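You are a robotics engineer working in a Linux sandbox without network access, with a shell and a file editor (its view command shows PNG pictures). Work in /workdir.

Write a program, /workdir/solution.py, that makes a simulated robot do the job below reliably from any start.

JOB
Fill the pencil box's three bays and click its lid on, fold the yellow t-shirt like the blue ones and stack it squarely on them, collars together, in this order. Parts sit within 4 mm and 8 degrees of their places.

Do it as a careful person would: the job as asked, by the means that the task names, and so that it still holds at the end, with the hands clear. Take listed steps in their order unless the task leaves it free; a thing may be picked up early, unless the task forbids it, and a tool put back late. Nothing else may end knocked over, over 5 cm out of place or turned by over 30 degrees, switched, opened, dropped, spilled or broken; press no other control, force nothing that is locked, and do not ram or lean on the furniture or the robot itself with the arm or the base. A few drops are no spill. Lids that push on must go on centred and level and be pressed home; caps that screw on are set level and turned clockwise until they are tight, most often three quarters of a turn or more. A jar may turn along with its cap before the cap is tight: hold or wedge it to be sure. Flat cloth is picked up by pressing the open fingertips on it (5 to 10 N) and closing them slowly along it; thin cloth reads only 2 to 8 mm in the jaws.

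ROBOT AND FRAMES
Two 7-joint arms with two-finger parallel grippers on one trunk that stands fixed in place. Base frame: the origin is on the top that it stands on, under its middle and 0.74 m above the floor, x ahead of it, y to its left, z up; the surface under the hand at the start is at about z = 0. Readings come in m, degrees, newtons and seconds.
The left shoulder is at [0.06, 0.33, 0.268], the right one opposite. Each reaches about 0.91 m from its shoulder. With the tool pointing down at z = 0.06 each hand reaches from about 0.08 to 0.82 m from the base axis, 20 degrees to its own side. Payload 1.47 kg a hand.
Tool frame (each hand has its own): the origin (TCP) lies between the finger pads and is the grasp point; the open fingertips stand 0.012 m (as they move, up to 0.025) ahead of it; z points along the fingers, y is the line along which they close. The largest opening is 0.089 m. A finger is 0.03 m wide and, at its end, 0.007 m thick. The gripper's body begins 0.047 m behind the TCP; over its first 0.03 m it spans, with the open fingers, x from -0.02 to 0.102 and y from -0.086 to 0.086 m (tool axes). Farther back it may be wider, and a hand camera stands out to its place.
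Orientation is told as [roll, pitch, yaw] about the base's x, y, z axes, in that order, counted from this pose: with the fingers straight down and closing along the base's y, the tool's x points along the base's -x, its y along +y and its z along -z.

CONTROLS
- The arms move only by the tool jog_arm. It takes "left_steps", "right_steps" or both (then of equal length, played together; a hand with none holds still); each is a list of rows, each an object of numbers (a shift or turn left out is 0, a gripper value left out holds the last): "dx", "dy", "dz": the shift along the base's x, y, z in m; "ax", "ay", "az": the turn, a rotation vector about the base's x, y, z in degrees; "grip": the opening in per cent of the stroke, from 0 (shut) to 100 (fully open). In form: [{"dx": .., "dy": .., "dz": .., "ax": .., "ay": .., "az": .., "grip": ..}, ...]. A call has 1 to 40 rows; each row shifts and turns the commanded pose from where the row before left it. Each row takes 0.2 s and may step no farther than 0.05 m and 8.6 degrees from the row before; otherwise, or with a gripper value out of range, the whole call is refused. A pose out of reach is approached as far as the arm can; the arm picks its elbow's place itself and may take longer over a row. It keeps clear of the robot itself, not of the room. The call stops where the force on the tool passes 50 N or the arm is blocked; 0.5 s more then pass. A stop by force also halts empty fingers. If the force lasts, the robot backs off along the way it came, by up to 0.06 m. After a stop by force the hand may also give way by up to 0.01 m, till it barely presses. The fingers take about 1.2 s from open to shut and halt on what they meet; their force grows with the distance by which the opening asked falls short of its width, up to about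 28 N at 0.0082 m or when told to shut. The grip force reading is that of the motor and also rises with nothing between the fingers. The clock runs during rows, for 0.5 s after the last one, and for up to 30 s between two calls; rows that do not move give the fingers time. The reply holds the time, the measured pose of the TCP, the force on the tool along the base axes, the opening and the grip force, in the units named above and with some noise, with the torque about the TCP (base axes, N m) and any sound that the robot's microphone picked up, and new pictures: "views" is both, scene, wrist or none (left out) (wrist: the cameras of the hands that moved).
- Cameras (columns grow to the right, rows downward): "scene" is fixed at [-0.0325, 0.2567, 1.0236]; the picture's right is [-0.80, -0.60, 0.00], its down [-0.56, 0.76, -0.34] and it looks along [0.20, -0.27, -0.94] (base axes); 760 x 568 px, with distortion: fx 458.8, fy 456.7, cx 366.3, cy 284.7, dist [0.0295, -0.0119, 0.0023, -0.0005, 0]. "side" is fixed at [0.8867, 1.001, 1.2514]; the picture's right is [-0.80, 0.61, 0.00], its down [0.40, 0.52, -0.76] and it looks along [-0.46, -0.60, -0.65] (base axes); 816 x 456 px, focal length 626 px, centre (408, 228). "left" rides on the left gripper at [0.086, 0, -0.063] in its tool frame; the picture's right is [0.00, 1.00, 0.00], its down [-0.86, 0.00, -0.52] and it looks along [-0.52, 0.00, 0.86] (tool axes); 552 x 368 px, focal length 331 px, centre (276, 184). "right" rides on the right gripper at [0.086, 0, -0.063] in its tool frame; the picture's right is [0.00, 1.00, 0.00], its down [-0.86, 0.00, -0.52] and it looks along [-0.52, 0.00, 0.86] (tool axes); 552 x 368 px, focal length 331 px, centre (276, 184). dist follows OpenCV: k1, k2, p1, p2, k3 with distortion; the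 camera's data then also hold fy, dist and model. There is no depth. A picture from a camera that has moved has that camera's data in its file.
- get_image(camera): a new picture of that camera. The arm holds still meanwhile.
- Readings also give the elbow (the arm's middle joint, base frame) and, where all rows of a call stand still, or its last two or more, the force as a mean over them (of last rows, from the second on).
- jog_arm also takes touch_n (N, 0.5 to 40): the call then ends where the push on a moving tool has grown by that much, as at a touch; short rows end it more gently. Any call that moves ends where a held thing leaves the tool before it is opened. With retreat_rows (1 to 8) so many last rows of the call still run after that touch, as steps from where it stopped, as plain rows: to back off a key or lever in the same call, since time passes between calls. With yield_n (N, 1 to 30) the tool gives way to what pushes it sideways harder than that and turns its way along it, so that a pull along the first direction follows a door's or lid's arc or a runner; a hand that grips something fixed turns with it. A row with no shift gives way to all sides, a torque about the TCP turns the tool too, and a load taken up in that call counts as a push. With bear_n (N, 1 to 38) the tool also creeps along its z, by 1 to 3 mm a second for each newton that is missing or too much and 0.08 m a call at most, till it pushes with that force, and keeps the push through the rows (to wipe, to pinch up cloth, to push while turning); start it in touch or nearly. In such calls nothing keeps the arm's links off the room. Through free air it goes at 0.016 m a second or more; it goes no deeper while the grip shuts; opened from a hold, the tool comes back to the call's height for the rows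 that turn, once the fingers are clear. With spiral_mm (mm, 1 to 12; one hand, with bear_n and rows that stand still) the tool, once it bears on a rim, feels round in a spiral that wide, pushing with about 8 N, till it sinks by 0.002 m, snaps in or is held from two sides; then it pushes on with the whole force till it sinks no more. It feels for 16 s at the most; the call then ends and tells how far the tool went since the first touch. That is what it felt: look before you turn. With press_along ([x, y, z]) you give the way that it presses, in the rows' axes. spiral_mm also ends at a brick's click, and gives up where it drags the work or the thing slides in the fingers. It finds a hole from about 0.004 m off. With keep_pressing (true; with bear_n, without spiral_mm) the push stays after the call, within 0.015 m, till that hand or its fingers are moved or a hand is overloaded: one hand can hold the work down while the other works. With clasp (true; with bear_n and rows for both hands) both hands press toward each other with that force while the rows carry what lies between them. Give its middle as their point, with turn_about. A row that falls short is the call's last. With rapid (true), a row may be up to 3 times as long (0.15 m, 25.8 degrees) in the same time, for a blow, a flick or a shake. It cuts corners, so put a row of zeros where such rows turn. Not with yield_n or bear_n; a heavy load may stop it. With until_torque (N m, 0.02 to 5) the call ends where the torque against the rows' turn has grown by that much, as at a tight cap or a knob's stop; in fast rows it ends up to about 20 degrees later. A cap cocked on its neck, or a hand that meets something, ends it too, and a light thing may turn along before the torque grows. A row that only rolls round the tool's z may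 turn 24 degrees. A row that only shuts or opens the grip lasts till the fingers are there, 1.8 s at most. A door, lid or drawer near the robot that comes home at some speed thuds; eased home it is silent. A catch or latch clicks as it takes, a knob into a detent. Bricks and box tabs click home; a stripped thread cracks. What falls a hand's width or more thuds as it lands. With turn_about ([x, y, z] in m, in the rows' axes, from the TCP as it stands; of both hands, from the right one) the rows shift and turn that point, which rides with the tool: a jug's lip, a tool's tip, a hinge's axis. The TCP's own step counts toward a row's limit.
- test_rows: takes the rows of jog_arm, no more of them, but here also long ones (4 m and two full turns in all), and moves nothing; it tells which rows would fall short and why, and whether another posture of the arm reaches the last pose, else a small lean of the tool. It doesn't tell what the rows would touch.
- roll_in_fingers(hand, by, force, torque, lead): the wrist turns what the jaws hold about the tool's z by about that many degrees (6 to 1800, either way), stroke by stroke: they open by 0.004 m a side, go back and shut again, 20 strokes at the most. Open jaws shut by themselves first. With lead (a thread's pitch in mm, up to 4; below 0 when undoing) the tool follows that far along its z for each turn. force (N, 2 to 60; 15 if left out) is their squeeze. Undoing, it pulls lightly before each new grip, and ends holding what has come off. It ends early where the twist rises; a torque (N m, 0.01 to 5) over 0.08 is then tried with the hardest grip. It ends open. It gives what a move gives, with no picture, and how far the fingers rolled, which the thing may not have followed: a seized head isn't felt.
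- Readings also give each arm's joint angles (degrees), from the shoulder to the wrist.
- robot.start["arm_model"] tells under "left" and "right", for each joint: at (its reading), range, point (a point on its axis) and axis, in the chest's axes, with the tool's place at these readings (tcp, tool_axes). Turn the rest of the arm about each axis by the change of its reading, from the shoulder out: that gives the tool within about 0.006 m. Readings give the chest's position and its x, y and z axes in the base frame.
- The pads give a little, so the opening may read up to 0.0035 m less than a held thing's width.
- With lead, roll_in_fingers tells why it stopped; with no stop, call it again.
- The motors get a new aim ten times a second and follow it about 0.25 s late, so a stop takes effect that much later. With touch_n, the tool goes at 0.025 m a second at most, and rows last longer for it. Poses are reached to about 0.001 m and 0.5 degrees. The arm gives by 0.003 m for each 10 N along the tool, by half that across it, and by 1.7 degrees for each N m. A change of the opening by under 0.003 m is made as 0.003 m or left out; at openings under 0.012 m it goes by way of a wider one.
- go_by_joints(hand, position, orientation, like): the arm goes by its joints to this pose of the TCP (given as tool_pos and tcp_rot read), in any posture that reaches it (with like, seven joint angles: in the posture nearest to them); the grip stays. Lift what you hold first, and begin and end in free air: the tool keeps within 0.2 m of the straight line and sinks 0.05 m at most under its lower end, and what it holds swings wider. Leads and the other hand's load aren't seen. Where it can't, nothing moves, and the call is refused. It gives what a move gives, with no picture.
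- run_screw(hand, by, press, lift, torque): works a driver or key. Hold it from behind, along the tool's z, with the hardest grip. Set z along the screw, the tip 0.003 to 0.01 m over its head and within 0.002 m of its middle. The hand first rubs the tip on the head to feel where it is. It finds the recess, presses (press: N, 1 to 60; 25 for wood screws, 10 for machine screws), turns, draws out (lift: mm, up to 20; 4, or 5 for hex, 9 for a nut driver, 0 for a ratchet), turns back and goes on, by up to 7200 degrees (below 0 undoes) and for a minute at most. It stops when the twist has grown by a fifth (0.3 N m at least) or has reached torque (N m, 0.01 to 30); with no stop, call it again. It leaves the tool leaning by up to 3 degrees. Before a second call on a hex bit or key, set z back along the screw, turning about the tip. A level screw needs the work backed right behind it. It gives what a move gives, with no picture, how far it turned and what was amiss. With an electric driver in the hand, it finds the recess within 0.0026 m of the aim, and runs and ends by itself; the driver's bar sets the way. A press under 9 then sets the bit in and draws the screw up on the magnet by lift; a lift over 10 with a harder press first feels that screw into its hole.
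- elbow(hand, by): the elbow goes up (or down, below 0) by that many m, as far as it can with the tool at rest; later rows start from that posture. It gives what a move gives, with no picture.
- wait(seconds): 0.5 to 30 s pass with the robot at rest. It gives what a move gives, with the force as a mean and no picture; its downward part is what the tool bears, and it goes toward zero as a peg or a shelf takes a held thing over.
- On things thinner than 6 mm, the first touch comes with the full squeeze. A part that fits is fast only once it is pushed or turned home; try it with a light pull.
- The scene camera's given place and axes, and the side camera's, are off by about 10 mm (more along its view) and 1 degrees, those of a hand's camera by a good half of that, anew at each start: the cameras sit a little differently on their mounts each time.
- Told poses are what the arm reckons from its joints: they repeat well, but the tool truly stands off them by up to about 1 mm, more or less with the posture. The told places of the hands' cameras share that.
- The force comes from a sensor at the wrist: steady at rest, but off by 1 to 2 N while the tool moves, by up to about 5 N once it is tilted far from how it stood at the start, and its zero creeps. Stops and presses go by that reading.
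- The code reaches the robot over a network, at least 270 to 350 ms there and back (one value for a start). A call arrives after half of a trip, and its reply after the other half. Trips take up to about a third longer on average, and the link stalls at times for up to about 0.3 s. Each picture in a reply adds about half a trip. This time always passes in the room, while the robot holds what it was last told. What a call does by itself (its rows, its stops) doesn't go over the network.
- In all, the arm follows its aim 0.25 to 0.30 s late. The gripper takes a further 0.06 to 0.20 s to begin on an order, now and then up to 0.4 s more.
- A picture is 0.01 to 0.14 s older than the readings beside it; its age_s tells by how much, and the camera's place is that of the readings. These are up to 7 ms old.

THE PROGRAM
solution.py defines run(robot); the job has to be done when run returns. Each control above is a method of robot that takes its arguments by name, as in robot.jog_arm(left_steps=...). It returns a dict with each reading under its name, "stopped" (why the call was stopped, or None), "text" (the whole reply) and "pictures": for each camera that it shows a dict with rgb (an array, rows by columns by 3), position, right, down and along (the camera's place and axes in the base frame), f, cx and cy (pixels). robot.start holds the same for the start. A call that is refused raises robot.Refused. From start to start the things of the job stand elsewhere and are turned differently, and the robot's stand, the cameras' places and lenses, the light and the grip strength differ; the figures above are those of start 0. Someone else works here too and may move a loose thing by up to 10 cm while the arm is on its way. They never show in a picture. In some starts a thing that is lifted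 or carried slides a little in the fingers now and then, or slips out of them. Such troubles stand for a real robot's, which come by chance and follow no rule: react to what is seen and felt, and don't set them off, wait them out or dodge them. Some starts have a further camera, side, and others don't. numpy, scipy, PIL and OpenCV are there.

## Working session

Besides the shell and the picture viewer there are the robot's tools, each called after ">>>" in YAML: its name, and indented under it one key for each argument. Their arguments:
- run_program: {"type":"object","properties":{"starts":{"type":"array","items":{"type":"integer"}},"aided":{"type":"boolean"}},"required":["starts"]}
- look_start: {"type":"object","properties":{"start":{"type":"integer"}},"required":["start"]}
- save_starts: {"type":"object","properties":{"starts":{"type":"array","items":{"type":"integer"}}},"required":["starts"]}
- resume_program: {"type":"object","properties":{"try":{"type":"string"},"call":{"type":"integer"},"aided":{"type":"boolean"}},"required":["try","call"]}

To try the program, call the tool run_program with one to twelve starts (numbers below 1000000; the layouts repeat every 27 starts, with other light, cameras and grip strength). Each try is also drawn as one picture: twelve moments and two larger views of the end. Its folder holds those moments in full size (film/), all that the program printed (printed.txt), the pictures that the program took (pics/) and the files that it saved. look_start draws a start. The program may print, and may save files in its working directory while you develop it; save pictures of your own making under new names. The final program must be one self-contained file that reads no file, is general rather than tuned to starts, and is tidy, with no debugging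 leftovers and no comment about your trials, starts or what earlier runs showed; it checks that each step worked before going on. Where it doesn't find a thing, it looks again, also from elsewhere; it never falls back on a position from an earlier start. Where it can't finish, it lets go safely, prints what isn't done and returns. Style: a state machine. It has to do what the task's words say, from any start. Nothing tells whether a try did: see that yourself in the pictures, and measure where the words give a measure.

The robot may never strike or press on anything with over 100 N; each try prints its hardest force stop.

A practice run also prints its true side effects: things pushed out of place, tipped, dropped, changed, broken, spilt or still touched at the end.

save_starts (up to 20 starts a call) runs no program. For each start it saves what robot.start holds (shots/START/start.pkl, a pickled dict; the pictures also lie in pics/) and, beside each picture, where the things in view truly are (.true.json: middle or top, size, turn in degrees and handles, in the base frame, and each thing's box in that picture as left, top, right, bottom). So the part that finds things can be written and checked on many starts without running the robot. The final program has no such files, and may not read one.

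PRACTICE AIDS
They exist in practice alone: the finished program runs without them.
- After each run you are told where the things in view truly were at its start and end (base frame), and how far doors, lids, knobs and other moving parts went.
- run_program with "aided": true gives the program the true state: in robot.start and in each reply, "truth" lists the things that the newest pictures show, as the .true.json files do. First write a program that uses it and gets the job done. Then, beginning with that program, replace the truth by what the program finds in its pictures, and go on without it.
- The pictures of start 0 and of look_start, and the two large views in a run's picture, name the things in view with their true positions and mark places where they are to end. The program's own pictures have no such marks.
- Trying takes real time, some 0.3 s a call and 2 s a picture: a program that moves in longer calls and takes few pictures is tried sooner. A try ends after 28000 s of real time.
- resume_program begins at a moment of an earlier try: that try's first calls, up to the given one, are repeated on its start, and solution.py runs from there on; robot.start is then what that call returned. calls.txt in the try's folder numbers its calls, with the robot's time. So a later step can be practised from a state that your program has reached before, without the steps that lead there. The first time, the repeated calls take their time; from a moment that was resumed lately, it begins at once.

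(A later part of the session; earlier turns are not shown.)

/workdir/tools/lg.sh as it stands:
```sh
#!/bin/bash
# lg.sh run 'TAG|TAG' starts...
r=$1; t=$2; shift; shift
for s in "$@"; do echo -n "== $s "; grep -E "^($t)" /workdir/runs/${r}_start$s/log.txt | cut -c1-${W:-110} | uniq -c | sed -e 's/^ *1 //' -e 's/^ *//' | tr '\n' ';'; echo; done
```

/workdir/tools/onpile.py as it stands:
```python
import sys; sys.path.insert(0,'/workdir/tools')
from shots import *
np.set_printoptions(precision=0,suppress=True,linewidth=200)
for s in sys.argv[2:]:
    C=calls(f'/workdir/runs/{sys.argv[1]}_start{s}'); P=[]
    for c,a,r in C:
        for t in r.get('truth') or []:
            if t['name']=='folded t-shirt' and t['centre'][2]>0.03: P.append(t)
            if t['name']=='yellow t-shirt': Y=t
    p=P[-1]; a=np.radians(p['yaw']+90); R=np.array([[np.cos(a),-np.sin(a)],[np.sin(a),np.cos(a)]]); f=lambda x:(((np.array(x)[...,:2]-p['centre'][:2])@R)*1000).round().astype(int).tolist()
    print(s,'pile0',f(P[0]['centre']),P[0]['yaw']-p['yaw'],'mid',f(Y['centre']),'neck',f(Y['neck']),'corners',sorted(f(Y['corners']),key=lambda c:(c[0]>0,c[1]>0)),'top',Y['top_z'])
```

>>> run_program:
  starts: [0,4,2,3,7,8,9,10,14,15,16,17]
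  aided: true

```text
start 0: the program ran to its end; ended at 645 s after 337 calls; force stops 0; side effects: none; picture: runs/023_start0/film.png
truly, at the start (base frame, m): pencil box middle [0.347, -0.022, 0.007], turned 134.0 degrees; flat highlighter middle [0.23, -0.311, 0.008], turned -16.0 degrees; small glue stick middle [0.304, -0.155, 0.016], turned 135.0 degrees; school eraser middle [0.422, -0.204, 0.008], turned 176.0 degrees; pencil box lid middle [0.237, -0.173, 0.019], turned 135.0 degrees; yellow t-shirt middle [0.015, 0.129, 0.032], its own corners (two of the hem, then the upper outer ends) [[0.068, 0.188, 0.001], [0.022, 0.131, 0.001], [-0.089, 0.164, 0.001], [0.108, 0.113, 0.001]], the middle of its top edge [-0.061, 0.086, 0.005], 20% lying open; school things board middle [0.272, -0.138, 0.006], turned 135.0 degrees
truly, at the end (base frame, m): pencil box middle [0.353, -0.02, 0.007], turned 135.0 degrees; flat highlighter middle [0.344, -0.028, 0.012], turned -45.0 degrees; small glue stick middle [0.38, -0.028, 0.014], turned 135.0 degrees; school eraser middle [0.332, 0.017, 0.012], turned 135.0 degrees; pencil box lid middle [0.353, -0.02, 0.017], turned 135.0 degrees; yellow t-shirt middle [-0.204, 0.478, 0.062], its own corners (two of the hem, then the upper outer ends) [[-0.24, 0.416, 0.064], [-0.249, 0.446, 0.061], [-0.247, 0.478, 0.063], [-0.171, 0.415, 0.059]], the middle of its top edge [-0.286, 0.4, 0.049], 27% lying open; folded t-shirt middle [-0.21, 0.471, 0.037], turned 140.0 degrees; folded t-shirt middle [-0.214, 0.457, 0.016], turned 137.0 degrees; shirt board middle [-0.211, 0.463, 0.003], turned 139.0 degrees
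Done.

start 4: the program ran to its end; ended at 721 s after 375 calls; force stops 0; side effects: none; picture: runs/023_start4/film.png
truly, at the start (base frame, m): pencil box middle [0.295, 0.096, 0.007], turned 136.0 degrees; flat highlighter middle [0.244, -0.025, 0.014], turned 135.0 degrees; small glue stick middle [0.234, -0.085, 0.016], turned 135.0 degrees; school eraser middle [0.335, -0.057, 0.011], turned -130.0 degrees; pencil box lid middle [0.166, -0.103, 0.019], turned 135.0 degrees; yellow t-shirt middle [-0.043, 0.179, 0.032], its own corners (two of the hem, then the upper outer ends) [[0.013, 0.235, 0.001], [-0.035, 0.181, 0.001], [-0.145, 0.22, 0.001], [0.049, 0.158, 0.001]], the middle of its top edge [-0.121, 0.141, 0.005], 21% lying open; school things board middle [0.202, -0.067, 0.006], turned 135.0 degrees
truly, at the end (base frame, m): pencil box middle [0.299, 0.098, 0.007], turned 136.0 degrees; flat highlighter middle [0.29, 0.088, 0.012], turned 136.0 degrees; small glue stick middle [0.325, 0.09, 0.014], turned 136.0 degrees; school eraser middle [0.278, 0.135, 0.012], turned -45.0 degrees; pencil box lid middle [0.299, 0.098, 0.017], turned 136.0 degrees; yellow t-shirt middle [-0.262, 0.546, 0.061], its own corners (two of the hem, then the upper outer ends) [[-0.288, 0.457, 0.06], [-0.337, 0.539, 0.061], [-0.27, 0.501, 0.074], [-0.229, 0.479, 0.058]], the middle of its top edge [-0.337, 0.476, 0.05], 26% lying open; folded t-shirt middle [-0.26, 0.555, 0.037], turned 131.0 degrees; folded t-shirt middle [-0.271, 0.547, 0.016], turned 128.0 degrees; shirt board middle [-0.264, 0.546, 0.003], turned 129.0 degrees
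Done.

start 2: the program ran to its end; ended at 613 s after 333 calls; force stops 0; side effects: none; picture: runs/023_start2/film.png
truly, at the start (base frame, m): pencil box middle [0.315, 0.091, 0.007], turned 128.0 degrees; flat highlighter middle [0.246, -0.029, 0.014], turned 133.0 degrees; small glue stick middle [0.234, -0.088, 0.016], turned 133.0 degrees; school eraser middle [0.186, 0.107, 0.008], turned -40.0 degrees; pencil box lid middle [0.166, -0.104, 0.019], turned 133.0 degrees; yellow t-shirt middle [-0.058, 0.177, 0.032], its own corners (two of the hem, then the upper outer ends) [[-0.001, 0.233, 0.001], [-0.05, 0.179, 0.001], [-0.16, 0.218, 0.001], [0.034, 0.156, 0.001]], the middle of its top edge [-0.136, 0.139, 0.005], 21% lying open; school things board middle [0.203, -0.07, 0.006], turned 133.0 degrees
truly, at the end (base frame, m): pencil box middle [0.319, 0.091, 0.007], turned 129.0 degrees; flat highlighter middle [0.309, 0.084, 0.012], turned 129.0 degrees; small glue stick middle [0.345, 0.08, 0.014], turned 129.0 degrees; school eraser middle [0.303, 0.13, 0.012], turned -51.0 degrees; pencil box lid middle [0.319, 0.091, 0.017], turned 129.0 degrees; yellow t-shirt middle [-0.272, 0.518, 0.061], its own corners (two of the hem, then the upper outer ends) [[-0.301, 0.442, 0.054], [-0.335, 0.517, 0.064], [-0.297, 0.465, 0.068], [-0.251, 0.467, 0.059]], the middle of its top edge [-0.362, 0.451, 0.049], 28% lying open; folded t-shirt middle [-0.28, 0.514, 0.037], turned 132.0 degrees; folded t-shirt middle [-0.288, 0.507, 0.016], turned 129.0 degrees; shirt board middle [-0.281, 0.507, 0.003], turned 130.0 degrees
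Done.

start 3: the program ran to its end; ended at 675 s after 351 calls; force stops 0; side effects: none; picture: runs/023_start3/film.png
truly, at the start (base frame, m): pencil box middle [0.405, 0.004, 0.007], turned 144.0 degrees; flat highlighter middle [0.315, -0.085, 0.014], turned 138.0 degrees; small glue stick middle [0.307, -0.146, 0.016], turned 138.0 degrees; school eraser middle [0.216, -0.301, 0.008], turned -61.0 degrees; pencil box lid middle [0.241, -0.167, 0.019], turned 138.0 degrees; yellow t-shirt middle [0.05, 0.131, 0.032], its own corners (two of the hem, then the upper outer ends) [[0.11, 0.182, 0.001], [0.057, 0.132, 0.001], [-0.049, 0.18, 0.001], [0.14, 0.102, 0.001]], the middle of its top edge [-0.031, 0.099, 0.005], 21% lying open; school things board middle [0.274, -0.13, 0.006], turned 138.0 degrees
truly, at the end (base frame, m): pencil box middle [0.409, 0.007, 0.007], turned 144.0 degrees; flat highlighter middle [0.401, -0.003, 0.012], turned 144.0 degrees; small glue stick middle [0.436, 0.002, 0.014], turned 145.0 degrees; school eraser middle [0.382, 0.04, 0.012], turned -36.0 degrees; pencil box lid middle [0.409, 0.007, 0.017], turned 144.0 degrees; yellow t-shirt middle [-0.186, 0.452, 0.061], its own corners (two of the hem, then the upper outer ends) [[-0.197, 0.345, 0.057], [-0.227, 0.4, 0.056], [-0.229, 0.454, 0.064], [-0.158, 0.366, 0.058]], the middle of its top edge [-0.304, 0.446, 0.05], 28% lying open; folded t-shirt middle [-0.198, 0.459, 0.037], turned 117.0 degrees; folded t-shirt middle [-0.205, 0.449, 0.016], turned 114.0 degrees; shirt board middle [-0.202, 0.451, 0.003], turned 116.0 degrees
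Done.

start 7: the program ran to its end; ended at 735 s after 396 calls; force stops 0; side effects: none; picture: runs/023_start7/film.png
truly, at the start (base frame, m): pencil box middle [0.327, 0.03, 0.007], turned 148.0 degrees; flat highlighter middle [0.247, -0.021, 0.014], turned 131.0 degrees; small glue stick middle [0.232, -0.08, 0.016], turned 131.0 degrees; school eraser middle [0.138, -0.196, 0.008], turned -161.0 degrees; pencil box lid middle [0.164, -0.093, 0.019], turned 131.0 degrees; yellow t-shirt middle [-0.112, 0.158, 0.032], its own corners (two of the hem, then the upper outer ends) [[-0.043, 0.198, 0.001], [-0.104, 0.158, 0.001], [-0.2, 0.225, 0.001], [-0.029, 0.114, 0.001]], the middle of its top edge [-0.197, 0.142, 0.005], 20% lying open; school things board middle [0.202, -0.06, 0.006], turned 131.0 degrees
truly, at the end (base frame, m): pencil box middle [0.328, 0.027, 0.007], turned 148.0 degrees; flat highlighter middle [0.321, 0.017, 0.012], turned 148.0 degrees; small glue stick middle [0.355, 0.024, 0.014], turned 148.0 degrees; school eraser middle [0.3, 0.059, 0.012], turned 148.0 degrees; pencil box lid middle [0.328, 0.027, 0.017], turned 148.0 degrees; yellow t-shirt middle [-0.267, 0.512, 0.06], its own corners (two of the hem, then the upper outer ends) [[-0.304, 0.44, 0.058], [-0.357, 0.526, 0.056], [-0.302, 0.475, 0.062], [-0.214, 0.452, 0.057]], the middle of its top edge [-0.347, 0.428, 0.049], 28% lying open; folded t-shirt middle [-0.269, 0.511, 0.037], turned 132.0 degrees; folded t-shirt middle [-0.28, 0.501, 0.016], turned 129.0 degrees; shirt board middle [-0.274, 0.501, 0.003], turned 131.0 degrees
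Done.

start 8: the program ran to its end; ended at 631 s after 331 calls; force stops 0; side effects: none; picture: runs/023_start8/film.png
truly, at the start (base frame, m): pencil box middle [0.372, -0.002, 0.007], turned 123.0 degrees; flat highlighter middle [0.31, -0.092, 0.014], turned 132.0 degrees; small glue stick middle [0.296, -0.151, 0.016], turned 132.0 degrees; school eraser middle [0.453, -0.139, 0.008], turned -69.0 degrees; pencil box lid middle [0.228, -0.165, 0.019], turned 132.0 degrees; yellow t-shirt middle [0.049, 0.165, 0.032], its own corners (two of the hem, then the upper outer ends) [[0.108, 0.219, 0.001], [0.057, 0.167, 0.001], [-0.051, 0.211, 0.001], [0.14, 0.14, 0.001]], the middle of its top edge [-0.03, 0.13, 0.005], 20% lying open; school things board middle [0.265, -0.132, 0.006], turned 132.0 degrees
truly, at the end (base frame, m): pencil box middle [0.378, -0.002, 0.007], turned 124.0 degrees; flat highlighter middle [0.368, -0.01, 0.012], turned 124.0 degrees; small glue stick middle [0.401, -0.016, 0.014], turned 124.0 degrees; school eraser middle [0.365, 0.038, 0.012], turned -56.0 degrees; pencil box lid middle [0.378, -0.002, 0.017], turned 124.0 degrees; yellow t-shirt middle [-0.212, 0.463, 0.062], its own corners (two of the hem, then the upper outer ends) [[-0.226, 0.37, 0.06], [-0.264, 0.413, 0.056], [-0.207, 0.418, 0.071], [-0.163, 0.412, 0.057]], the middle of its top edge [-0.272, 0.375, 0.049], 26% lying open; folded t-shirt middle [-0.214, 0.465, 0.037], turned 150.0 degrees; folded t-shirt middle [-0.212, 0.448, 0.016], turned 147.0 degrees; shirt board middle [-0.213, 0.457, 0.003], turned 149.0 degrees
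truly, parts that move: pedal bin lid turns from 0 (shut) to 94 (open) degrees: -0 at the start, -0 to -0 on the way, -0 at the end
Done.

start 9: the program ran to its end; ended at 627 s after 331 calls; force stops 0; side effects: none; picture: runs/023_start9/film.png
truly, at the start (base frame, m): pencil box middle [0.4, 0.012, 0.007], turned 142.0 degrees; flat highlighter middle [0.315, -0.095, 0.014], turned 135.0 degrees; small glue stick middle [0.304, -0.155, 0.016], turned 135.0 degrees; school eraser middle [0.208, -0.041, 0.008], turned -135.0 degrees; pencil box lid middle [0.237, -0.173, 0.019], turned 135.0 degrees; yellow t-shirt middle [0.045, 0.159, 0.032], its own corners (two of the hem, then the upper outer ends) [[0.101, 0.215, 0.001], [0.052, 0.161, 0.001], [-0.057, 0.201, 0.001], [0.137, 0.138, 0.001]], the middle of its top edge [-0.033, 0.121, 0.005], 21% lying open; school things board middle [0.272, -0.138, 0.006], turned 135.0 degrees
truly, at the end (base frame, m): pencil box middle [0.403, 0.01, 0.007], turned 143.0 degrees; flat highlighter middle [0.396, 0.0, 0.012], turned 143.0 degrees; small glue stick middle [0.43, 0.005, 0.014], turned 143.0 degrees; school eraser middle [0.379, 0.044, 0.012], turned -37.0 degrees; pencil box lid middle [0.403, 0.01, 0.017], turned 142.0 degrees; yellow t-shirt middle [-0.19, 0.486, 0.062], its own corners (two of the hem, then the upper outer ends) [[-0.225, 0.405, 0.057], [-0.26, 0.474, 0.059], [-0.216, 0.452, 0.061], [-0.147, 0.431, 0.057]], the middle of its top edge [-0.241, 0.396, 0.049], 27% lying open; folded t-shirt middle [-0.192, 0.495, 0.037], turned 145.0 degrees; folded t-shirt middle [-0.195, 0.474, 0.016], turned 142.0 degrees; shirt board middle [-0.195, 0.482, 0.003],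 turned 143.0 degrees
Done.

start 10: the program ran to its end; ended at 616 s after 329 calls; force stops 0; side effects: none; picture: runs/023_start10/film.png
truly, at the start (base frame, m): pencil box middle [0.294, 0.061, 0.007], turned 135.0 degrees; flat highlighter middle [0.245, -0.019, 0.014], turned 105.0 degrees; small glue stick middle [0.218, -0.083, 0.016], turned 132.0 degrees; school eraser middle [0.378, 0.072, 0.008], turned -14.0 degrees; pencil box lid middle [0.149, -0.097, 0.019], turned 132.0 degrees; yellow t-shirt middle [-0.104, 0.186, 0.032], its own corners (two of the hem, then the upper outer ends) [[-0.035, 0.225, 0.001], [-0.096, 0.186, 0.001], [-0.192, 0.253, 0.001], [-0.021, 0.141, 0.001]], the middle of its top edge [-0.19, 0.17, 0.005], 21% lying open; school things board middle [0.187, -0.064, 0.006], turned 132.0 degrees
truly, at the end (base frame, m): pencil box middle [0.299, 0.063, 0.007], turned 135.0 degrees; flat highlighter middle [0.29, 0.054, 0.012], turned 135.0 degrees; small glue stick middle [0.324, 0.054, 0.014], turned 135.0 degrees; school eraser middle [0.279, 0.101, 0.012], turned -45.0 degrees; pencil box lid middle [0.299, 0.063, 0.017], turned 135.0 degrees; yellow t-shirt middle [-0.273, 0.551, 0.061], its own corners (two of the hem, then the upper outer ends) [[-0.302, 0.471, 0.064], [-0.344, 0.536, 0.057], [-0.335, 0.544, 0.059], [-0.221, 0.496, 0.058]], the middle of its top edge [-0.344, 0.482, 0.04], 26% lying open; folded t-shirt middle [-0.257, 0.561, 0.037], turned 138.0 degrees; folded t-shirt middle [-0.272, 0.536, 0.016], turned 136.0 degrees; shirt board middle [-0.269, 0.541, 0.003], turned 137.0 degrees
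Done.

start 14: the program ran to its end; ended at 616 s after 330 calls; force stops 0; side effects: none; picture: runs/023_start14/film.png
truly, at the start (base frame, m): pencil box middle [0.404, -0.022, 0.007], turned 136.0 degrees; flat highlighter middle [0.315, -0.095, 0.014], turned 135.0 degrees; small glue stick middle [0.304, -0.155, 0.016], turned 135.0 degrees; school eraser middle [0.234, 0.008, 0.008], turned 60.0 degrees; pencil box lid middle [0.237, -0.173, 0.019], turned 135.0 degrees; yellow t-shirt middle [0.047, 0.146, 0.032], its own corners (two of the hem, then the upper outer ends) [[0.108, 0.197, 0.001], [0.055, 0.148, 0.001], [-0.052, 0.196, 0.001], [0.137, 0.118, 0.001]], the middle of its top edge [-0.034, 0.114, 0.005], 20% lying open; school things board middle [0.272, -0.138, 0.006], turned 135.0 degrees
truly, at the end (base frame, m): pencil box middle [0.411, -0.022, 0.007], turned 137.0 degrees; flat highlighter middle [0.402, -0.031, 0.012], turned 137.0 degrees; small glue stick middle [0.438, -0.03, 0.014], turned 137.0 degrees; school eraser middle [0.39, 0.015, 0.012], turned 136.0 degrees; pencil box lid middle [0.411, -0.022, 0.017], turned 137.0 degrees; yellow t-shirt middle [-0.2, 0.463, 0.062], its own corners (two of the hem, then the upper outer ends) [[-0.251, 0.401, 0.057], [-0.261, 0.437, 0.057], [-0.231, 0.42, 0.067], [-0.143, 0.393, 0.042]], the middle of its top edge [-0.279, 0.384, 0.05], 27% lying open; folded t-shirt middle [-0.204, 0.462, 0.037], turned 131.0 degrees; folded t-shirt middle [-0.213, 0.454, 0.016], turned 128.0 degrees; shirt board middle [-0.207, 0.454, 0.003], turned 130.0 degrees
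Done.

start 15: the program ran to its end; ended at 639 s after 341 calls; force stops 0; side effects: none; picture: runs/023_start15/film.png
truly, at the start (base frame, m): pencil box middle [0.281, 0.055, 0.007], turned 133.0 degrees; flat highlighter middle [0.389, 0.055, 0.008], turned -53.0 degrees; small glue stick middle [0.232, -0.079, 0.016], turned 137.0 degrees; school eraser middle [0.388, -0.105, 0.008], turned 15.0 degrees; pencil box lid middle [0.165, -0.099, 0.019], turned 137.0 degrees; yellow t-shirt middle [-0.1, 0.184, 0.032], its own corners (two of the hem, then the upper outer ends) [[-0.032, 0.224, 0.001], [-0.093, 0.184, 0.001], [-0.189, 0.25, 0.001], [-0.017, 0.14, 0.001]], the middle of its top edge [-0.186, 0.167, 0.005], 20% lying open; school things board middle [0.199, -0.063, 0.006], turned 137.0 degrees
truly, at the end (base frame, m): pencil box middle [0.287, 0.056, 0.007], turned 133.0 degrees; flat highlighter middle [0.278, 0.048, 0.012], turned -47.0 degrees; small glue stick middle [0.312, 0.047, 0.014], turned 133.0 degrees; school eraser middle [0.268, 0.094, 0.012], turned -47.0 degrees; pencil box lid middle [0.287, 0.056, 0.017], turned 133.0 degrees; yellow t-shirt middle [-0.276, 0.542, 0.062], its own corners (two of the hem, then the upper outer ends) [[-0.281, 0.47, 0.062], [-0.329, 0.503, 0.058], [-0.286, 0.496, 0.066], [-0.26, 0.502, 0.064]], the middle of its top edge [-0.321, 0.445, 0.049], 28% lying open; folded t-shirt middle [-0.281, 0.538, 0.037], turned 153.0 degrees; folded t-shirt middle [-0.28, 0.523, 0.016], turned 150.0 degrees; shirt board middle [-0.28, 0.531, 0.003], turned 152.0 degrees
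truly, parts that move: pedal bin lid turns from 0 (shut) to 94 (open) degrees: -0 at the start, -0 to -0 on the way, -0 at the end
Done.

start 16: the program ran to its end; ended at 620 s after 324 calls; force stops 0; side effects: none; picture: runs/023_start16/film.png
truly, at the start (base frame, m): pencil box middle [0.386, -0.061, 0.007], turned 135.0 degrees; flat highlighter middle [0.315, -0.095, 0.014], turned 135.0 degrees; small glue stick middle [0.304, -0.155, 0.016], turned 135.0 degrees; school eraser middle [0.207, -0.001, 0.008], turned 76.0 degrees; pencil box lid middle [0.237, -0.173, 0.019], turned 135.0 degrees; yellow t-shirt middle [0.043, 0.162, 0.032], its own corners (two of the hem, then the upper outer ends) [[0.096, 0.221, 0.001], [0.05, 0.165, 0.001], [-0.062, 0.198, 0.001], [0.136, 0.146, 0.001]], the middle of its top edge [-0.034, 0.12, 0.005], 21% lying open; school things board middle [0.272, -0.138, 0.006], turned 135.0 degrees
truly, at the end (base frame, m): pencil box middle [0.39, -0.065, 0.007], turned 135.0 degrees; flat highlighter middle [0.382, -0.073, 0.012], turned 135.0 degrees; small glue stick middle [0.417, -0.073, 0.014], turned 134.0 degrees; school eraser middle [0.37, -0.027, 0.012], turned 135.0 degrees; pencil box lid middle [0.39, -0.065, 0.017], turned 135.0 degrees; yellow t-shirt middle [-0.205, 0.458, 0.06], its own corners (two of the hem, then the upper outer ends) [[-0.233, 0.381, 0.061], [-0.267, 0.428, 0.061], [-0.223, 0.412, 0.063], [-0.134, 0.399, 0.037]], the middle of its top edge [-0.266, 0.364, 0.049], 27% lying open; folded t-shirt middle [-0.212, 0.455, 0.037], turned 145.0 degrees; folded t-shirt middle [-0.213, 0.437, 0.016], turned 142.0 degrees; shirt board middle [-0.214, 0.446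, 0.003], turned 144.0 degrees
Done.

start 17: the program ran to its end; ended at 645 s after 362 calls; force stops 0; side effects: none; picture: runs/023_start17/film.png
truly, at the start (base frame, m): pencil box middle [0.198, 0.426, 0.007], turned -118.0 degrees; flat highlighter middle [0.316, 0.381, 0.014], turned -135.0 degrees; small glue stick middle [0.376, 0.37, 0.016], turned -135.0 degrees; school eraser middle [0.256, 0.218, 0.008], turned 39.0 degrees; pencil box lid middle [0.393, 0.303, 0.019], turned -135.0 degrees; yellow t-shirt middle [0.131, 0.034, 0.032], its own corners (two of the hem, then the upper outer ends) [[0.067, 0.081, 0.001], [0.128, 0.041, 0.001], [0.105, -0.073, 0.001], [0.138, 0.128, 0.001]], the middle of its top edge [0.18, -0.037, 0.005], 20% lying open; school things board middle [0.358, 0.339, 0.006], turned -135.0 degrees
truly, at the end (base frame, m): pencil box middle [0.198, 0.429, 0.007], turned -118.0 degrees; flat highlighter middle [0.209, 0.424, 0.012], turned -118.0 degrees; small glue stick middle [0.198, 0.457, 0.014], turned -118.0 degrees; school eraser middle [0.168, 0.4, 0.012], turned 62.0 degrees; pencil box lid middle [0.198, 0.429, 0.017], turned 62.0 degrees; yellow t-shirt middle [-0.26, -0.119, 0.064], its own corners (two of the hem, then the upper outer ends) [[-0.183, -0.139, 0.057], [-0.222, -0.166, 0.056], [-0.227, -0.159, 0.068], [-0.209, -0.042, 0.05]], the middle of its top edge [-0.172, -0.185, 0.049], 28% lying open; school things board middle [0.359, 0.338, 0.006], turned -135.0 degrees; folded t-shirt middle [-0.258, -0.113, 0.037], turned -123.0 degrees; folded t-shirt middle [-0.24, -0.114, 0.016], turned -125.0 degrees; shirt board middle [-0.249, -0.114, 0.003], turned -124.0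 degrees
Done.
```

```bash
cd /workdir; S="0 4 2 3 7 8 9 10 14 15 16 17"; tools/lg.sh 023 'SETBACK|ERROR|PULL|ONPILE|TUG' $S; tools/lg.sh 023 'BENCH' $S; python3 tools/onpile.py 023 $S; rm -f view/a.png; python3 tools/stage.py view/a.png 250 6 023 HALF:0:0.24:0.008,PACKET:0:0.16:0.012,ONPILE:-1:0.16:0.055 $S
```

```text
== 0 ONPILE 0.005 (-0.001, -0.002, -1.4) [0.221 0.19 ];
== 4 ONPILE 0.027 (0.003, -0.010, -8.2) [0.214 0.186];TUG [0.057 0.071] [0.042 0.088];ONPILE 0.006 (0.006, 0.003, -0.0) [0.216 0.182];
== 2 ONPILE 0.006 (0.000, -0.002, -1.9) [0.225 0.194];
== 3 ONPILE 0.060 (-0.005, 0.033, 13.0) [0.222 0.176];TUG [ 0.059 -0.066] [ 0.04  -0.111];ONPILE 0.029 (-0.001, 0.011, 9.1) [0.212 0.207];TUG [ 0.056 -0.082] [ 0.041 -0.1  ];ONPILE 0.002 (-0.002, 0.002, 0.1) [0.215 0.205];
== 7 SETBACK fill the glue stick is not properly in the fingers;SETBACK fill the glue stick is no longer where it was;ONPILE 0.020 (0.000, -0.010, -5.0) [0.225 0.191];TUG [0.068 0.074] [0.06  0.089];ONPILE 0.005 (0.002, 0.003, -0.7) [0.224 0.195];
== 8 2 SETBACK spread the hands cannot reach the shirt as it lies;ONPILE 0.007 (0.004, -0.002, -1.8) [0.22  0.186];
== 9 ONPILE 0.010 (0.000, 0.005, 2.6) [0.214 0.201];
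== 10 ONPILE 0.015 (0.001, -0.007, -4.4) [0.214 0.187];
== 14 ONPILE 0.002 (0.000, 0.000, -0.7) [0.224 0.193];
== 15 ONPILE 0.009 (0.004, -0.003, -2.8) [0.226 0.196];
== 16 ONPILE 0.005 (-0.001, 0.001, 2.1) [0.22 0.19];
== 17 ONPILE 0.015 (0.004, -0.005, -5.1) [0.219 0.2  ];
== 0 BENCH [0.482 0.377] 134.5;BENCH [0.498 0.362] 135.5;BENCH [0.494 0.362] 135.5;BENCH [0.49  0.366] 135.0;
== 4 BENCH [0.394 0.365] 134.5;BENCH [0.386 0.363] 134.0;BENCH [0.397 0.363] 135.5;BENCH [0.393 0.366] 135.0;
== 2 BENCH [0.435 0.39 ] 134.0;BENCH [0.387 0.372] 135.0;BENCH [0.391 0.364] 135.0;BENCH [0.387 0.368] 135.0;
== 3 BENCH [0.479 0.358] 136.5;BENCH [0.5   0.357] 135.5;BENCH [0.492 0.365] 135.0;BENCH [0.492 0.361] 135.5;
== 7 BENCH [0.359 0.357] 136.0;BENCH [0.396 0.359] 135.0;BENCH [0.391 0.364] 135.5;BENCH [0.392 0.362] 135.0;
== 8 BENCH [0.513 0.354] 134.0;BENCH [0.501 0.362] 135.0;BENCH [0.492 0.362] 135.5;BENCH [0.489 0.366] 135.0;
== 9 BENCH [0.468 0.356] 134.5;BENCH [0.492 0.365] 135.0;BENCH [0.492 0.369] 135.0;BENCH [0.488 0.365] 135.0;
== 10 BENCH [0.382 0.38 ] 135.5;BENCH [0.398 0.368] 135.5;BENCH [0.394 0.36 ] 135.5;BENCH [0.395 0.363] 135.0;
== 14 BENCH [0.465 0.357] 134.5;BENCH [0.497 0.366] 135.0;BENCH [0.493 0.362] 135.0;BENCH [0.493 0.366] 135.0;
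== 15 BENCH [0.416 0.354] 135.2;BENCH [0.396 0.37 ] 135.2;BENCH [0.392 0.369] 134.8;BENCH [0.392 0.366] 135.2;
== 16 BENCH [0.487 0.351] 135.0;BENCH [0.491 0.375] 135.0;2 BENCH [0.491 0.363] 135.0;
== 17 BENCH [0.677 0.281] -135.0;BENCH [0.692 0.259] -134.5;2 BENCH [0.693 0.261] -135.0;
0 pile0 [1, 0] 0.0 mid [-9, 0] neck [103, -13] corners [[-103, -83], [-106, 86], [93, -106], [92, 90]] top 0.083
4 pile0 [4, -1] -1.0 mid [7, 5] neck [110, 9] corners [[-96, -72], [-88, 82], [113, -79], [87, 102]] top 0.084
2 pile0 [1, -1] 0.0 mid [-9, 2] neck [103, -8] corners [[-107, -81], [-97, 91], [93, -108], [96, 94]] top 0.086
3 pile0 [2, 1] 0.0 mid [-8, 12] neck [100, -37] corners [[-101, -68], [-108, 99], [96, -102], [83, 92]] top 0.094
7 pile0 [5, -7] -1.0 mid [-2, 1] neck [114, 9] corners [[-106, -85], [-97, 86], [101, -106], [107, 93]] top 0.086
8 pile0 [1, 1] 0.0 mid [1, 3] neck [107, -5] corners [[-99, -82], [-87, 92], [99, -94], [95, 93]] top 0.087
9 pile0 [7, 0] -1.0 mid [6, 7] neck [109, 17] corners [[-90, -80], [-94, 84], [106, -96], [90, 114]] top 0.088
10 pile0 [19, 0] 0.0 mid [18, -5] neck [117, -12] corners [[-87, -83], [-70, 81], [116, -111], [120, 84]] top 0.086
14 pile0 [3, 0] 0.0 mid [-4, 2] neck [108, 10] corners [[-102, -78], [-100, 78], [99, -101], [101, 89]] top 0.091
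15 pile0 [1, 0] 0.0 mid [-6, 3] neck [101, 7] corners [[-112, -80], [-100, 95], [102, -103], [90, 92]] top 0.09
16 pile0 [3, 0] 0.0 mid [-6, 4] neck [106, 8] corners [[-100, -85], [-108, 76], [105, -95], [86, 100]] top 0.088
17 pile0 [4, 0] 1.0 mid [2, -6] neck [111, -14] corners [[-78, -89], [-90, 88], [103, -109], [95, 90]] top 0.09
```

View /workdir/view/a.png

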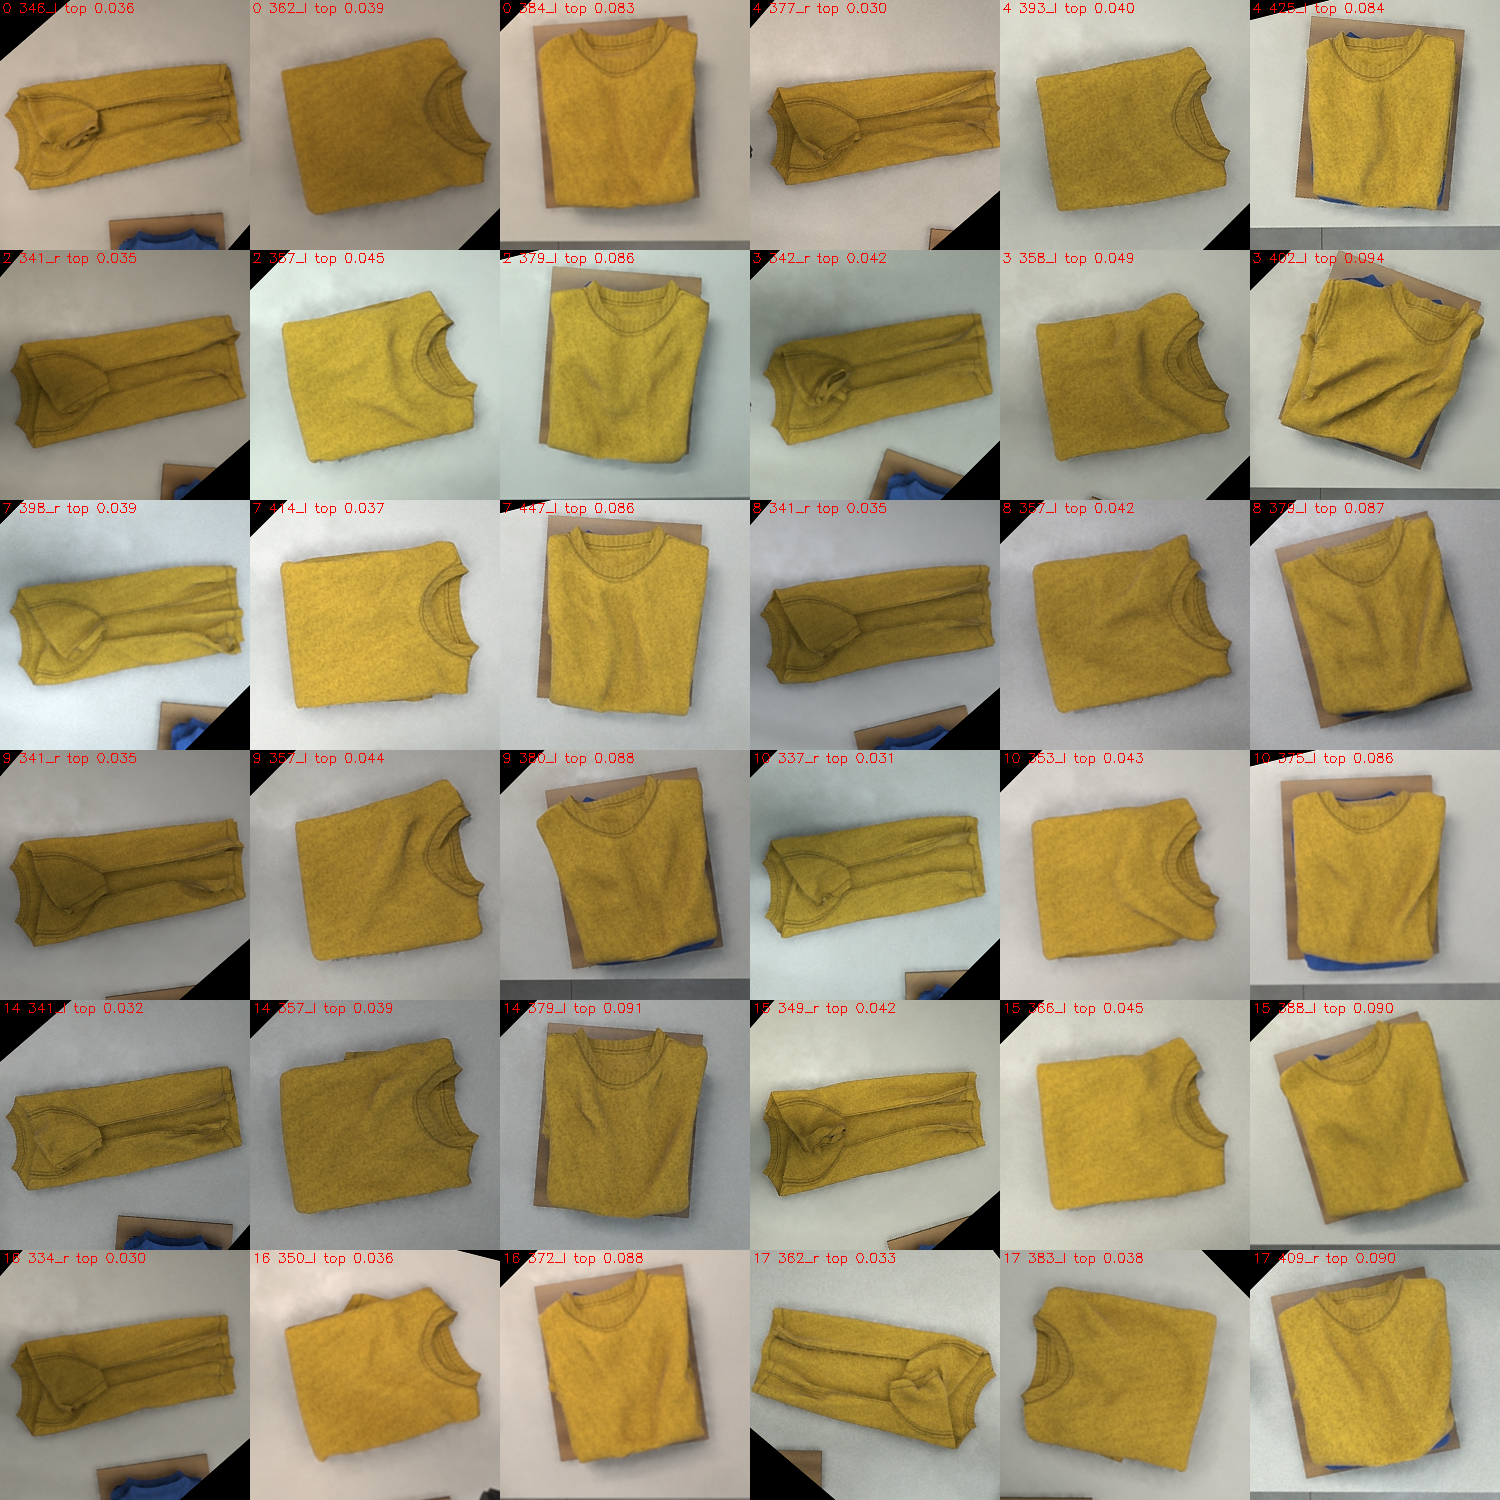

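```bash
cd /workdir && cat tools/stage.py | head -40; for s in 3 10 4 7 0 14; do echo == $s; grep -E "^(PILE|PACKET|ONPILE)" runs/023_start$s/log.txt | cut -c1-80 | tail -n 8; awk '/STATE stack/{f=1} /STATE square_up/{f=0} f' runs/023_start$s/log.txt | grep -v go_by | cut -c1-130; done; ls runs/023_start3/film
```

```text
"""stage.py out size cols run 'TAG:index:half:z,...' starts : the picture taken just before the log line TAG"""
import sys,re; sys.path.insert(0,'/workdir/tools')
from shots import *
out,size,cols,run,tags=sys.argv[1],int(sys.argv[2]),int(sys.argv[3]),sys.argv[4],sys.argv[5].split(',')
ims=[]
for s in sys.argv[6:]:
    d=f'/workdir/runs/{run}_start{s}'; S=shots(d); C=calls(d); hand=[a['camera'] in('left','right') for c,a,r in C if c=='get_image']
    marks=[];n=-1;g=0
    for l in open(d+'/log.txt'):
        if 'get_image real' in l: n+=hand[g]; g+=1
        elif re.match('[A-Z]+',l): marks.append((l.split()[0],n))
    a=np.radians(135 if truth(int(s)%27)['pencil box lid']['yaw']>0 else -135)
    for t in tags:
        tag,i,half,z=t.split(':')
        try: f,p,T=S[[n for m,n in marks if m==tag][int(i)]]; y=T['yellow t-shirt']
        except (IndexError,KeyError): ims.append(np.zeros((size,size,3),np.uint8)); continue
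        c=np.mean(y['corners'],0)[:2]*0.5+0.5*np.array(y['centre'][:2])
        im,px=plan_view(p,c,a,float(half),size,float(z))
        cv2.putText(im,'%s %s top %.3f'%(s,os.path.basename(f)[:5],y['top_z']),(2,12),0,.45,(0,0,255),1); ims.append(im)
tile(ims,cols,out)
== 3
PILE (-0.197, 0.455, -154.0) [0.213 0.179]
PACKET (-0.460, 0.315, -151.8) [0.223 0.183] 0.948 True
PACKET (-0.179, 0.427, -141.0) [0.222 0.176] 0.940 True
ONPILE 0.060 (-0.005, 0.033, 13.0) [0.222 0.176]
PACKET (-0.192, 0.445, -144.9) [0.212 0.207] 0.903 True
ONPILE 0.029 (-0.001, 0.011, 9.1) [0.212 0.207]
PACKET (-0.195, 0.454, -153.9) [0.215 0.205] 0.914 True
ONPILE 0.002 (-0.002, 0.002, 0.1) [0.215 0.205]
STATE stack 1 call 321 real 2036 t 613.8
PLANS [('l', 4.0, 0, [0, 17, 32, 32, 32, 32])]
  #323 jog_arm real 2.6 (2042) t=618.4  ('l', [-0.3669, 0.365, 0.0941], [0.1, 0.0, 0.1], 0.05)
  #324 jog_arm real 10.7 (2052) t=619.9  ('l', [-0.3674, 0.3649, 0.0314], [-0.1, -0.3, 0.5], 0.05)
  #325 jog_arm real 40.0 (2092) t=622.3  ('l', [-0.3861, 0.3557, 0.0295], [0.3, -0.1, 6.8], 0.006)
  #326 jog_arm real 59.5 (2152) t=626.1  ('l', [-0.1094, 0.4975, 0.0895], [-0.9, 0.5, 0.1], 0.0044)
  #327 jog_arm real 13.0 (2165) t=627.8  ('l', [-0.1093, 0.4981, 0.0895], [-0.2, 0.6, -0.4], 0.0404)
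  #328 jog_arm real 14.7 (2179) t=629.9  ('l', [-0.1082, 0.5169, 0.1671], [0.0, 0.9, -0.4], 0.0404)
== 10
PILE (-0.268, 0.546, -132.0) [0.214 0.176]
PILE (-0.266, 0.548, -132.2) [0.213 0.176]
PACKET (-0.423, 0.229, 141.8) [0.222 0.184] 0.964 True
PILE (-0.266, 0.548, -131.8) [0.213 0.176]
PACKET (-0.464, 0.326, -133.8) [0.221 0.184] 0.971 True
PACKET (-0.272, 0.552, -136.2) [0.214 0.187] 0.950 True
ONPILE 0.015 (0.001, -0.007, -4.4) [0.214 0.187]
STATE stack 1 call 319 real 1893 t 594.0
PLANS [('l', 0.2, 0, [0, 17, 42, 42, 42, 42])]
  #321 jog_arm real 2.6 (1901) t=600.1  ('l', [-0.3916, 0.401, 0.0934], [0.2, -0.4, 0.0], 0.05)
  #322 jog_arm real 10.2 (1911) t=601.7  ('l', [-0.3915, 0.4009, 0.0323], [0.1, -0.1, 0.2], 0.05)
  #323 jog_arm real 27.6 (1939) t=603.6  ('l', [-0.4063, 0.3873, 0.0289], [1.4, 0.6, 5.6], 0.004)
  #324 jog_arm real 78.8 (2018) t=607.5  ('l', [-0.1963, 0.6271, 0.0806], [-0.5, -0.4, -0.1], 0.004)
  #325 jog_arm real 21.7 (2039) t=609.1  ('l', [-0.1965, 0.6267, 0.0807], [-0.5, -0.8, 1.1], 0.0395)
  #326 jog_arm real 14.4 (2054) t=611.0  ('l', [-0.1664, 0.6628, 0.1548], [0.4, 0.1, -0.5], 0.04)
== 4
PILE (-0.262, 0.557, -138.2) [0.212 0.177]
PACKET (-0.432, 0.225, 143.8) [0.217 0.178] 0.971 True
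PILE (-0.264, 0.556, -138.7) [0.214 0.176]
PACKET (-0.485, 0.359, -138.7) [0.217 0.181] 0.965 True
PACKET (-0.273, 0.562, -146.9) [0.214 0.186] 0.921 True
ONPILE 0.027 (0.003, -0.010, -8.2) [0.214 0.186]
PACKET (-0.266, 0.550, -138.8) [0.216 0.182] 0.934 True
ONPILE 0.006 (0.006, 0.003, -0.0) [0.216 0.182]
STATE stack 1 call 355 real 1994 t 679.7
PLANS [('l', 0.2, 0, [0, 17, 42, 42, 42, 42])]
  #357 jog_arm real 2.8 (2004) t=686.8  ('l', [-0.408, 0.4262, 0.094], [-0.6, 0.3, -0.6], 0.05)
  #358 jog_arm real 11.0 (2015) t=688.4  ('l', [-0.408, 0.4261, 0.0322], [-0.3, 0.0, 0.4], 0.05)
  #359 jog_arm real 30.1 (2045) t=690.2  ('l', [-0.4242, 0.4142, 0.0302], [1.8, 1.2, 8.7], 0.0053)
  #360 jog_arm real 63.7 (2109) t=694.2  ('l', [-0.186, 0.6237, 0.0786], [-0.6, 0.0, -0.6], 0.0044)
  #361 jog_arm real 12.8 (2122) t=695.8  ('l', [-0.1857, 0.6234, 0.0798], [0.0, -0.7, 0.6], 0.0397)
  #362 jog_arm real 7.8 (2130) t=697.5  ('l', [-0.1532, 0.6548, 0.1545], [-0.4, 0.4, -0.6], 0.0397)
== 7
PILE (-0.274, 0.512, -139.5) [0.213 0.176]
PACKET (-0.429, 0.227, 139.6) [0.228 0.189] 0.981 True
PILE (-0.274, 0.513, -138.2) [0.213 0.176]
PACKET (-0.501, 0.316, -140.5) [0.227 0.19 ] 0.979 True
PACKET (-0.281, 0.520, -143.2) [0.225 0.191] 0.961 True
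ONPILE 0.020 (0.000, -0.010, -5.0) [0.225 0.191]
PACKET (-0.273, 0.508, -139.0) [0.224 0.195] 0.947 True
ONPILE 0.005 (0.002, 0.003, -0.7) [0.224 0.195]
STATE stack 1 call 376 real 2031 t 694.3
PLANS [('l', 0.2, 0, [0, 17, 42, 42, 42, 42])]
  #378 jog_arm real 2.6 (2038) t=700.5  ('l', [-0.4176, 0.3843, 0.0939], [0.0, 0.2, 0.0], 0.0499)
  #379 jog_arm real 10.2 (2048) t=702.1  ('l', [-0.4174, 0.3839, 0.0319], [0.2, 0.3, 0.6], 0.0499)
  #380 jog_arm real 22.4 (2071) t=703.9  ('l', [-0.4344, 0.3711, 0.0299], [-0.2, -0.4, 5.8], 0.0062)
  #381 jog_arm real 50.3 (2121) t=707.9  ('l', [-0.1921, 0.5863, 0.0802], [-0.5, 0.1, 0.2], 0.0039)
  #382 jog_arm real 10.1 (2131) t=709.5  ('l', [-0.1925, 0.586, 0.0803], [0.0, 0.3, 0.1], 0.0402)
  #383 jog_arm real 2.5 (2133) t=711.2  ('l', [-0.1599, 0.6158, 0.1546], [0.2, 0.3, 0.2], 0.0402)
== 0
PILE (-0.210, 0.470, -130.0) [0.213 0.177]
PILE (-0.209, 0.473, -129.2) [0.21  0.175]
PACKET (-0.426, 0.216, 146.2) [0.231 0.189] 0.971 True
PILE (-0.209, 0.471, -131.0) [0.212 0.176]
PACKET (-0.396, 0.241, -130.9) [0.231 0.19 ] 0.968 True
PACKET (-0.210, 0.472, -132.4) [0.221 0.19 ] 0.952 True
ONPILE 0.005 (-0.001, -0.002, -1.4) [0.221 0.19 ]
STATE stack 1 call 327 real 1964 t 623.0
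PLANS [('l', 0.7, 0, [0, 17, 42, 60, 51, 47])]
  #329 jog_arm real 1.7 (1971) t=629.2  ('l', [-0.3249, 0.3229, 0.0942], [0.0, 0.1, 0.5], 0.0504)
  #330 jog_arm real 10.1 (1981) t=630.7  ('l', [-0.3247, 0.3239, 0.0317], [-0.3, -0.1, 0.4], 0.0504)
  #331 jog_arm real 29.3 (2010) t=632.6  ('l', [-0.3402, 0.3075, 0.0296], [-0.7, -0.5, 6.9], 0.0056)
  #332 jog_arm real 67.5 (2078) t=636.4  ('l', [-0.1339, 0.5575, 0.0775], [0.2, -0.1, 2.3], 0.0043)
  #333 jog_arm real 15.4 (2093) t=638.1  ('l', [-0.134, 0.5577, 0.0774], [0.6, 0.4, 2.4], 0.0404)
  #334 jog_arm real 1.8 (2095) t=639.8  ('l', [-0.1053, 0.5915, 0.1523], [0.4, 0.3, 2.2], 0.0404)
== 14
PILE (-0.203, 0.460, -140.0) [0.215 0.177]
PILE (-0.203, 0.461, -138.5) [0.214 0.176]
PACKET (-0.427, 0.220, 143.9) [0.23  0.187] 0.966 True
PILE (-0.203, 0.461, -138.2) [0.214 0.176]
PACKET (-0.426, 0.262, -141.1) [0.233 0.189] 0.962 True
PACKET (-0.203, 0.461, -139.0) [0.224 0.193] 0.937 True
ONPILE 0.002 (0.000, 0.000, -0.7) [0.224 0.193]
STATE stack 1 call 320 real 1964 t 593.5
PLANS [('l', 1.4, 0, [0, 8, 42, 77, 60, 32])]
  #322 jog_arm real 3.0 (1970) t=598.3  ('l', [-0.3392, 0.3309, 0.0937], [0.1, 0.3, 0.2], 0.0496)
  #323 jog_arm real 9.5 (1980) t=599.7  ('l', [-0.3401, 0.3311, 0.0323], [0.1, 0.6, 1.0], 0.0496)
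  #324 jog_arm real 28.5 (2008) t=601.6  ('l', [-0.3569, 0.3186, 0.0317], [-0.3, 0.6, 5.7], 0.0058)
  #325 jog_arm real 70.8 (2079) t=605.6  ('l', [-0.1158, 0.5397, 0.0749], [0.1, -0.2, -0.7], 0.0045)
  #326 jog_arm real 16.3 (2096) t=607.3  ('l', [-0.1162, 0.5397, 0.0758], [0.1, 0.2, 1.2], 0.0397)
  #327 jog_arm real 5.1 (2101) t=609.8  ('l', [-0.1011, 0.5628, 0.1642], [0.2, 0.0, -0.5], 0.0397)
00_0s.png
01_30s.png
02_54s.png
03_91s.png
04_127s.png
05_176s.png
06_220s.png
07_307s.png
08_412s.png
09_545s.png
10_605s.png
11_675s.png
```

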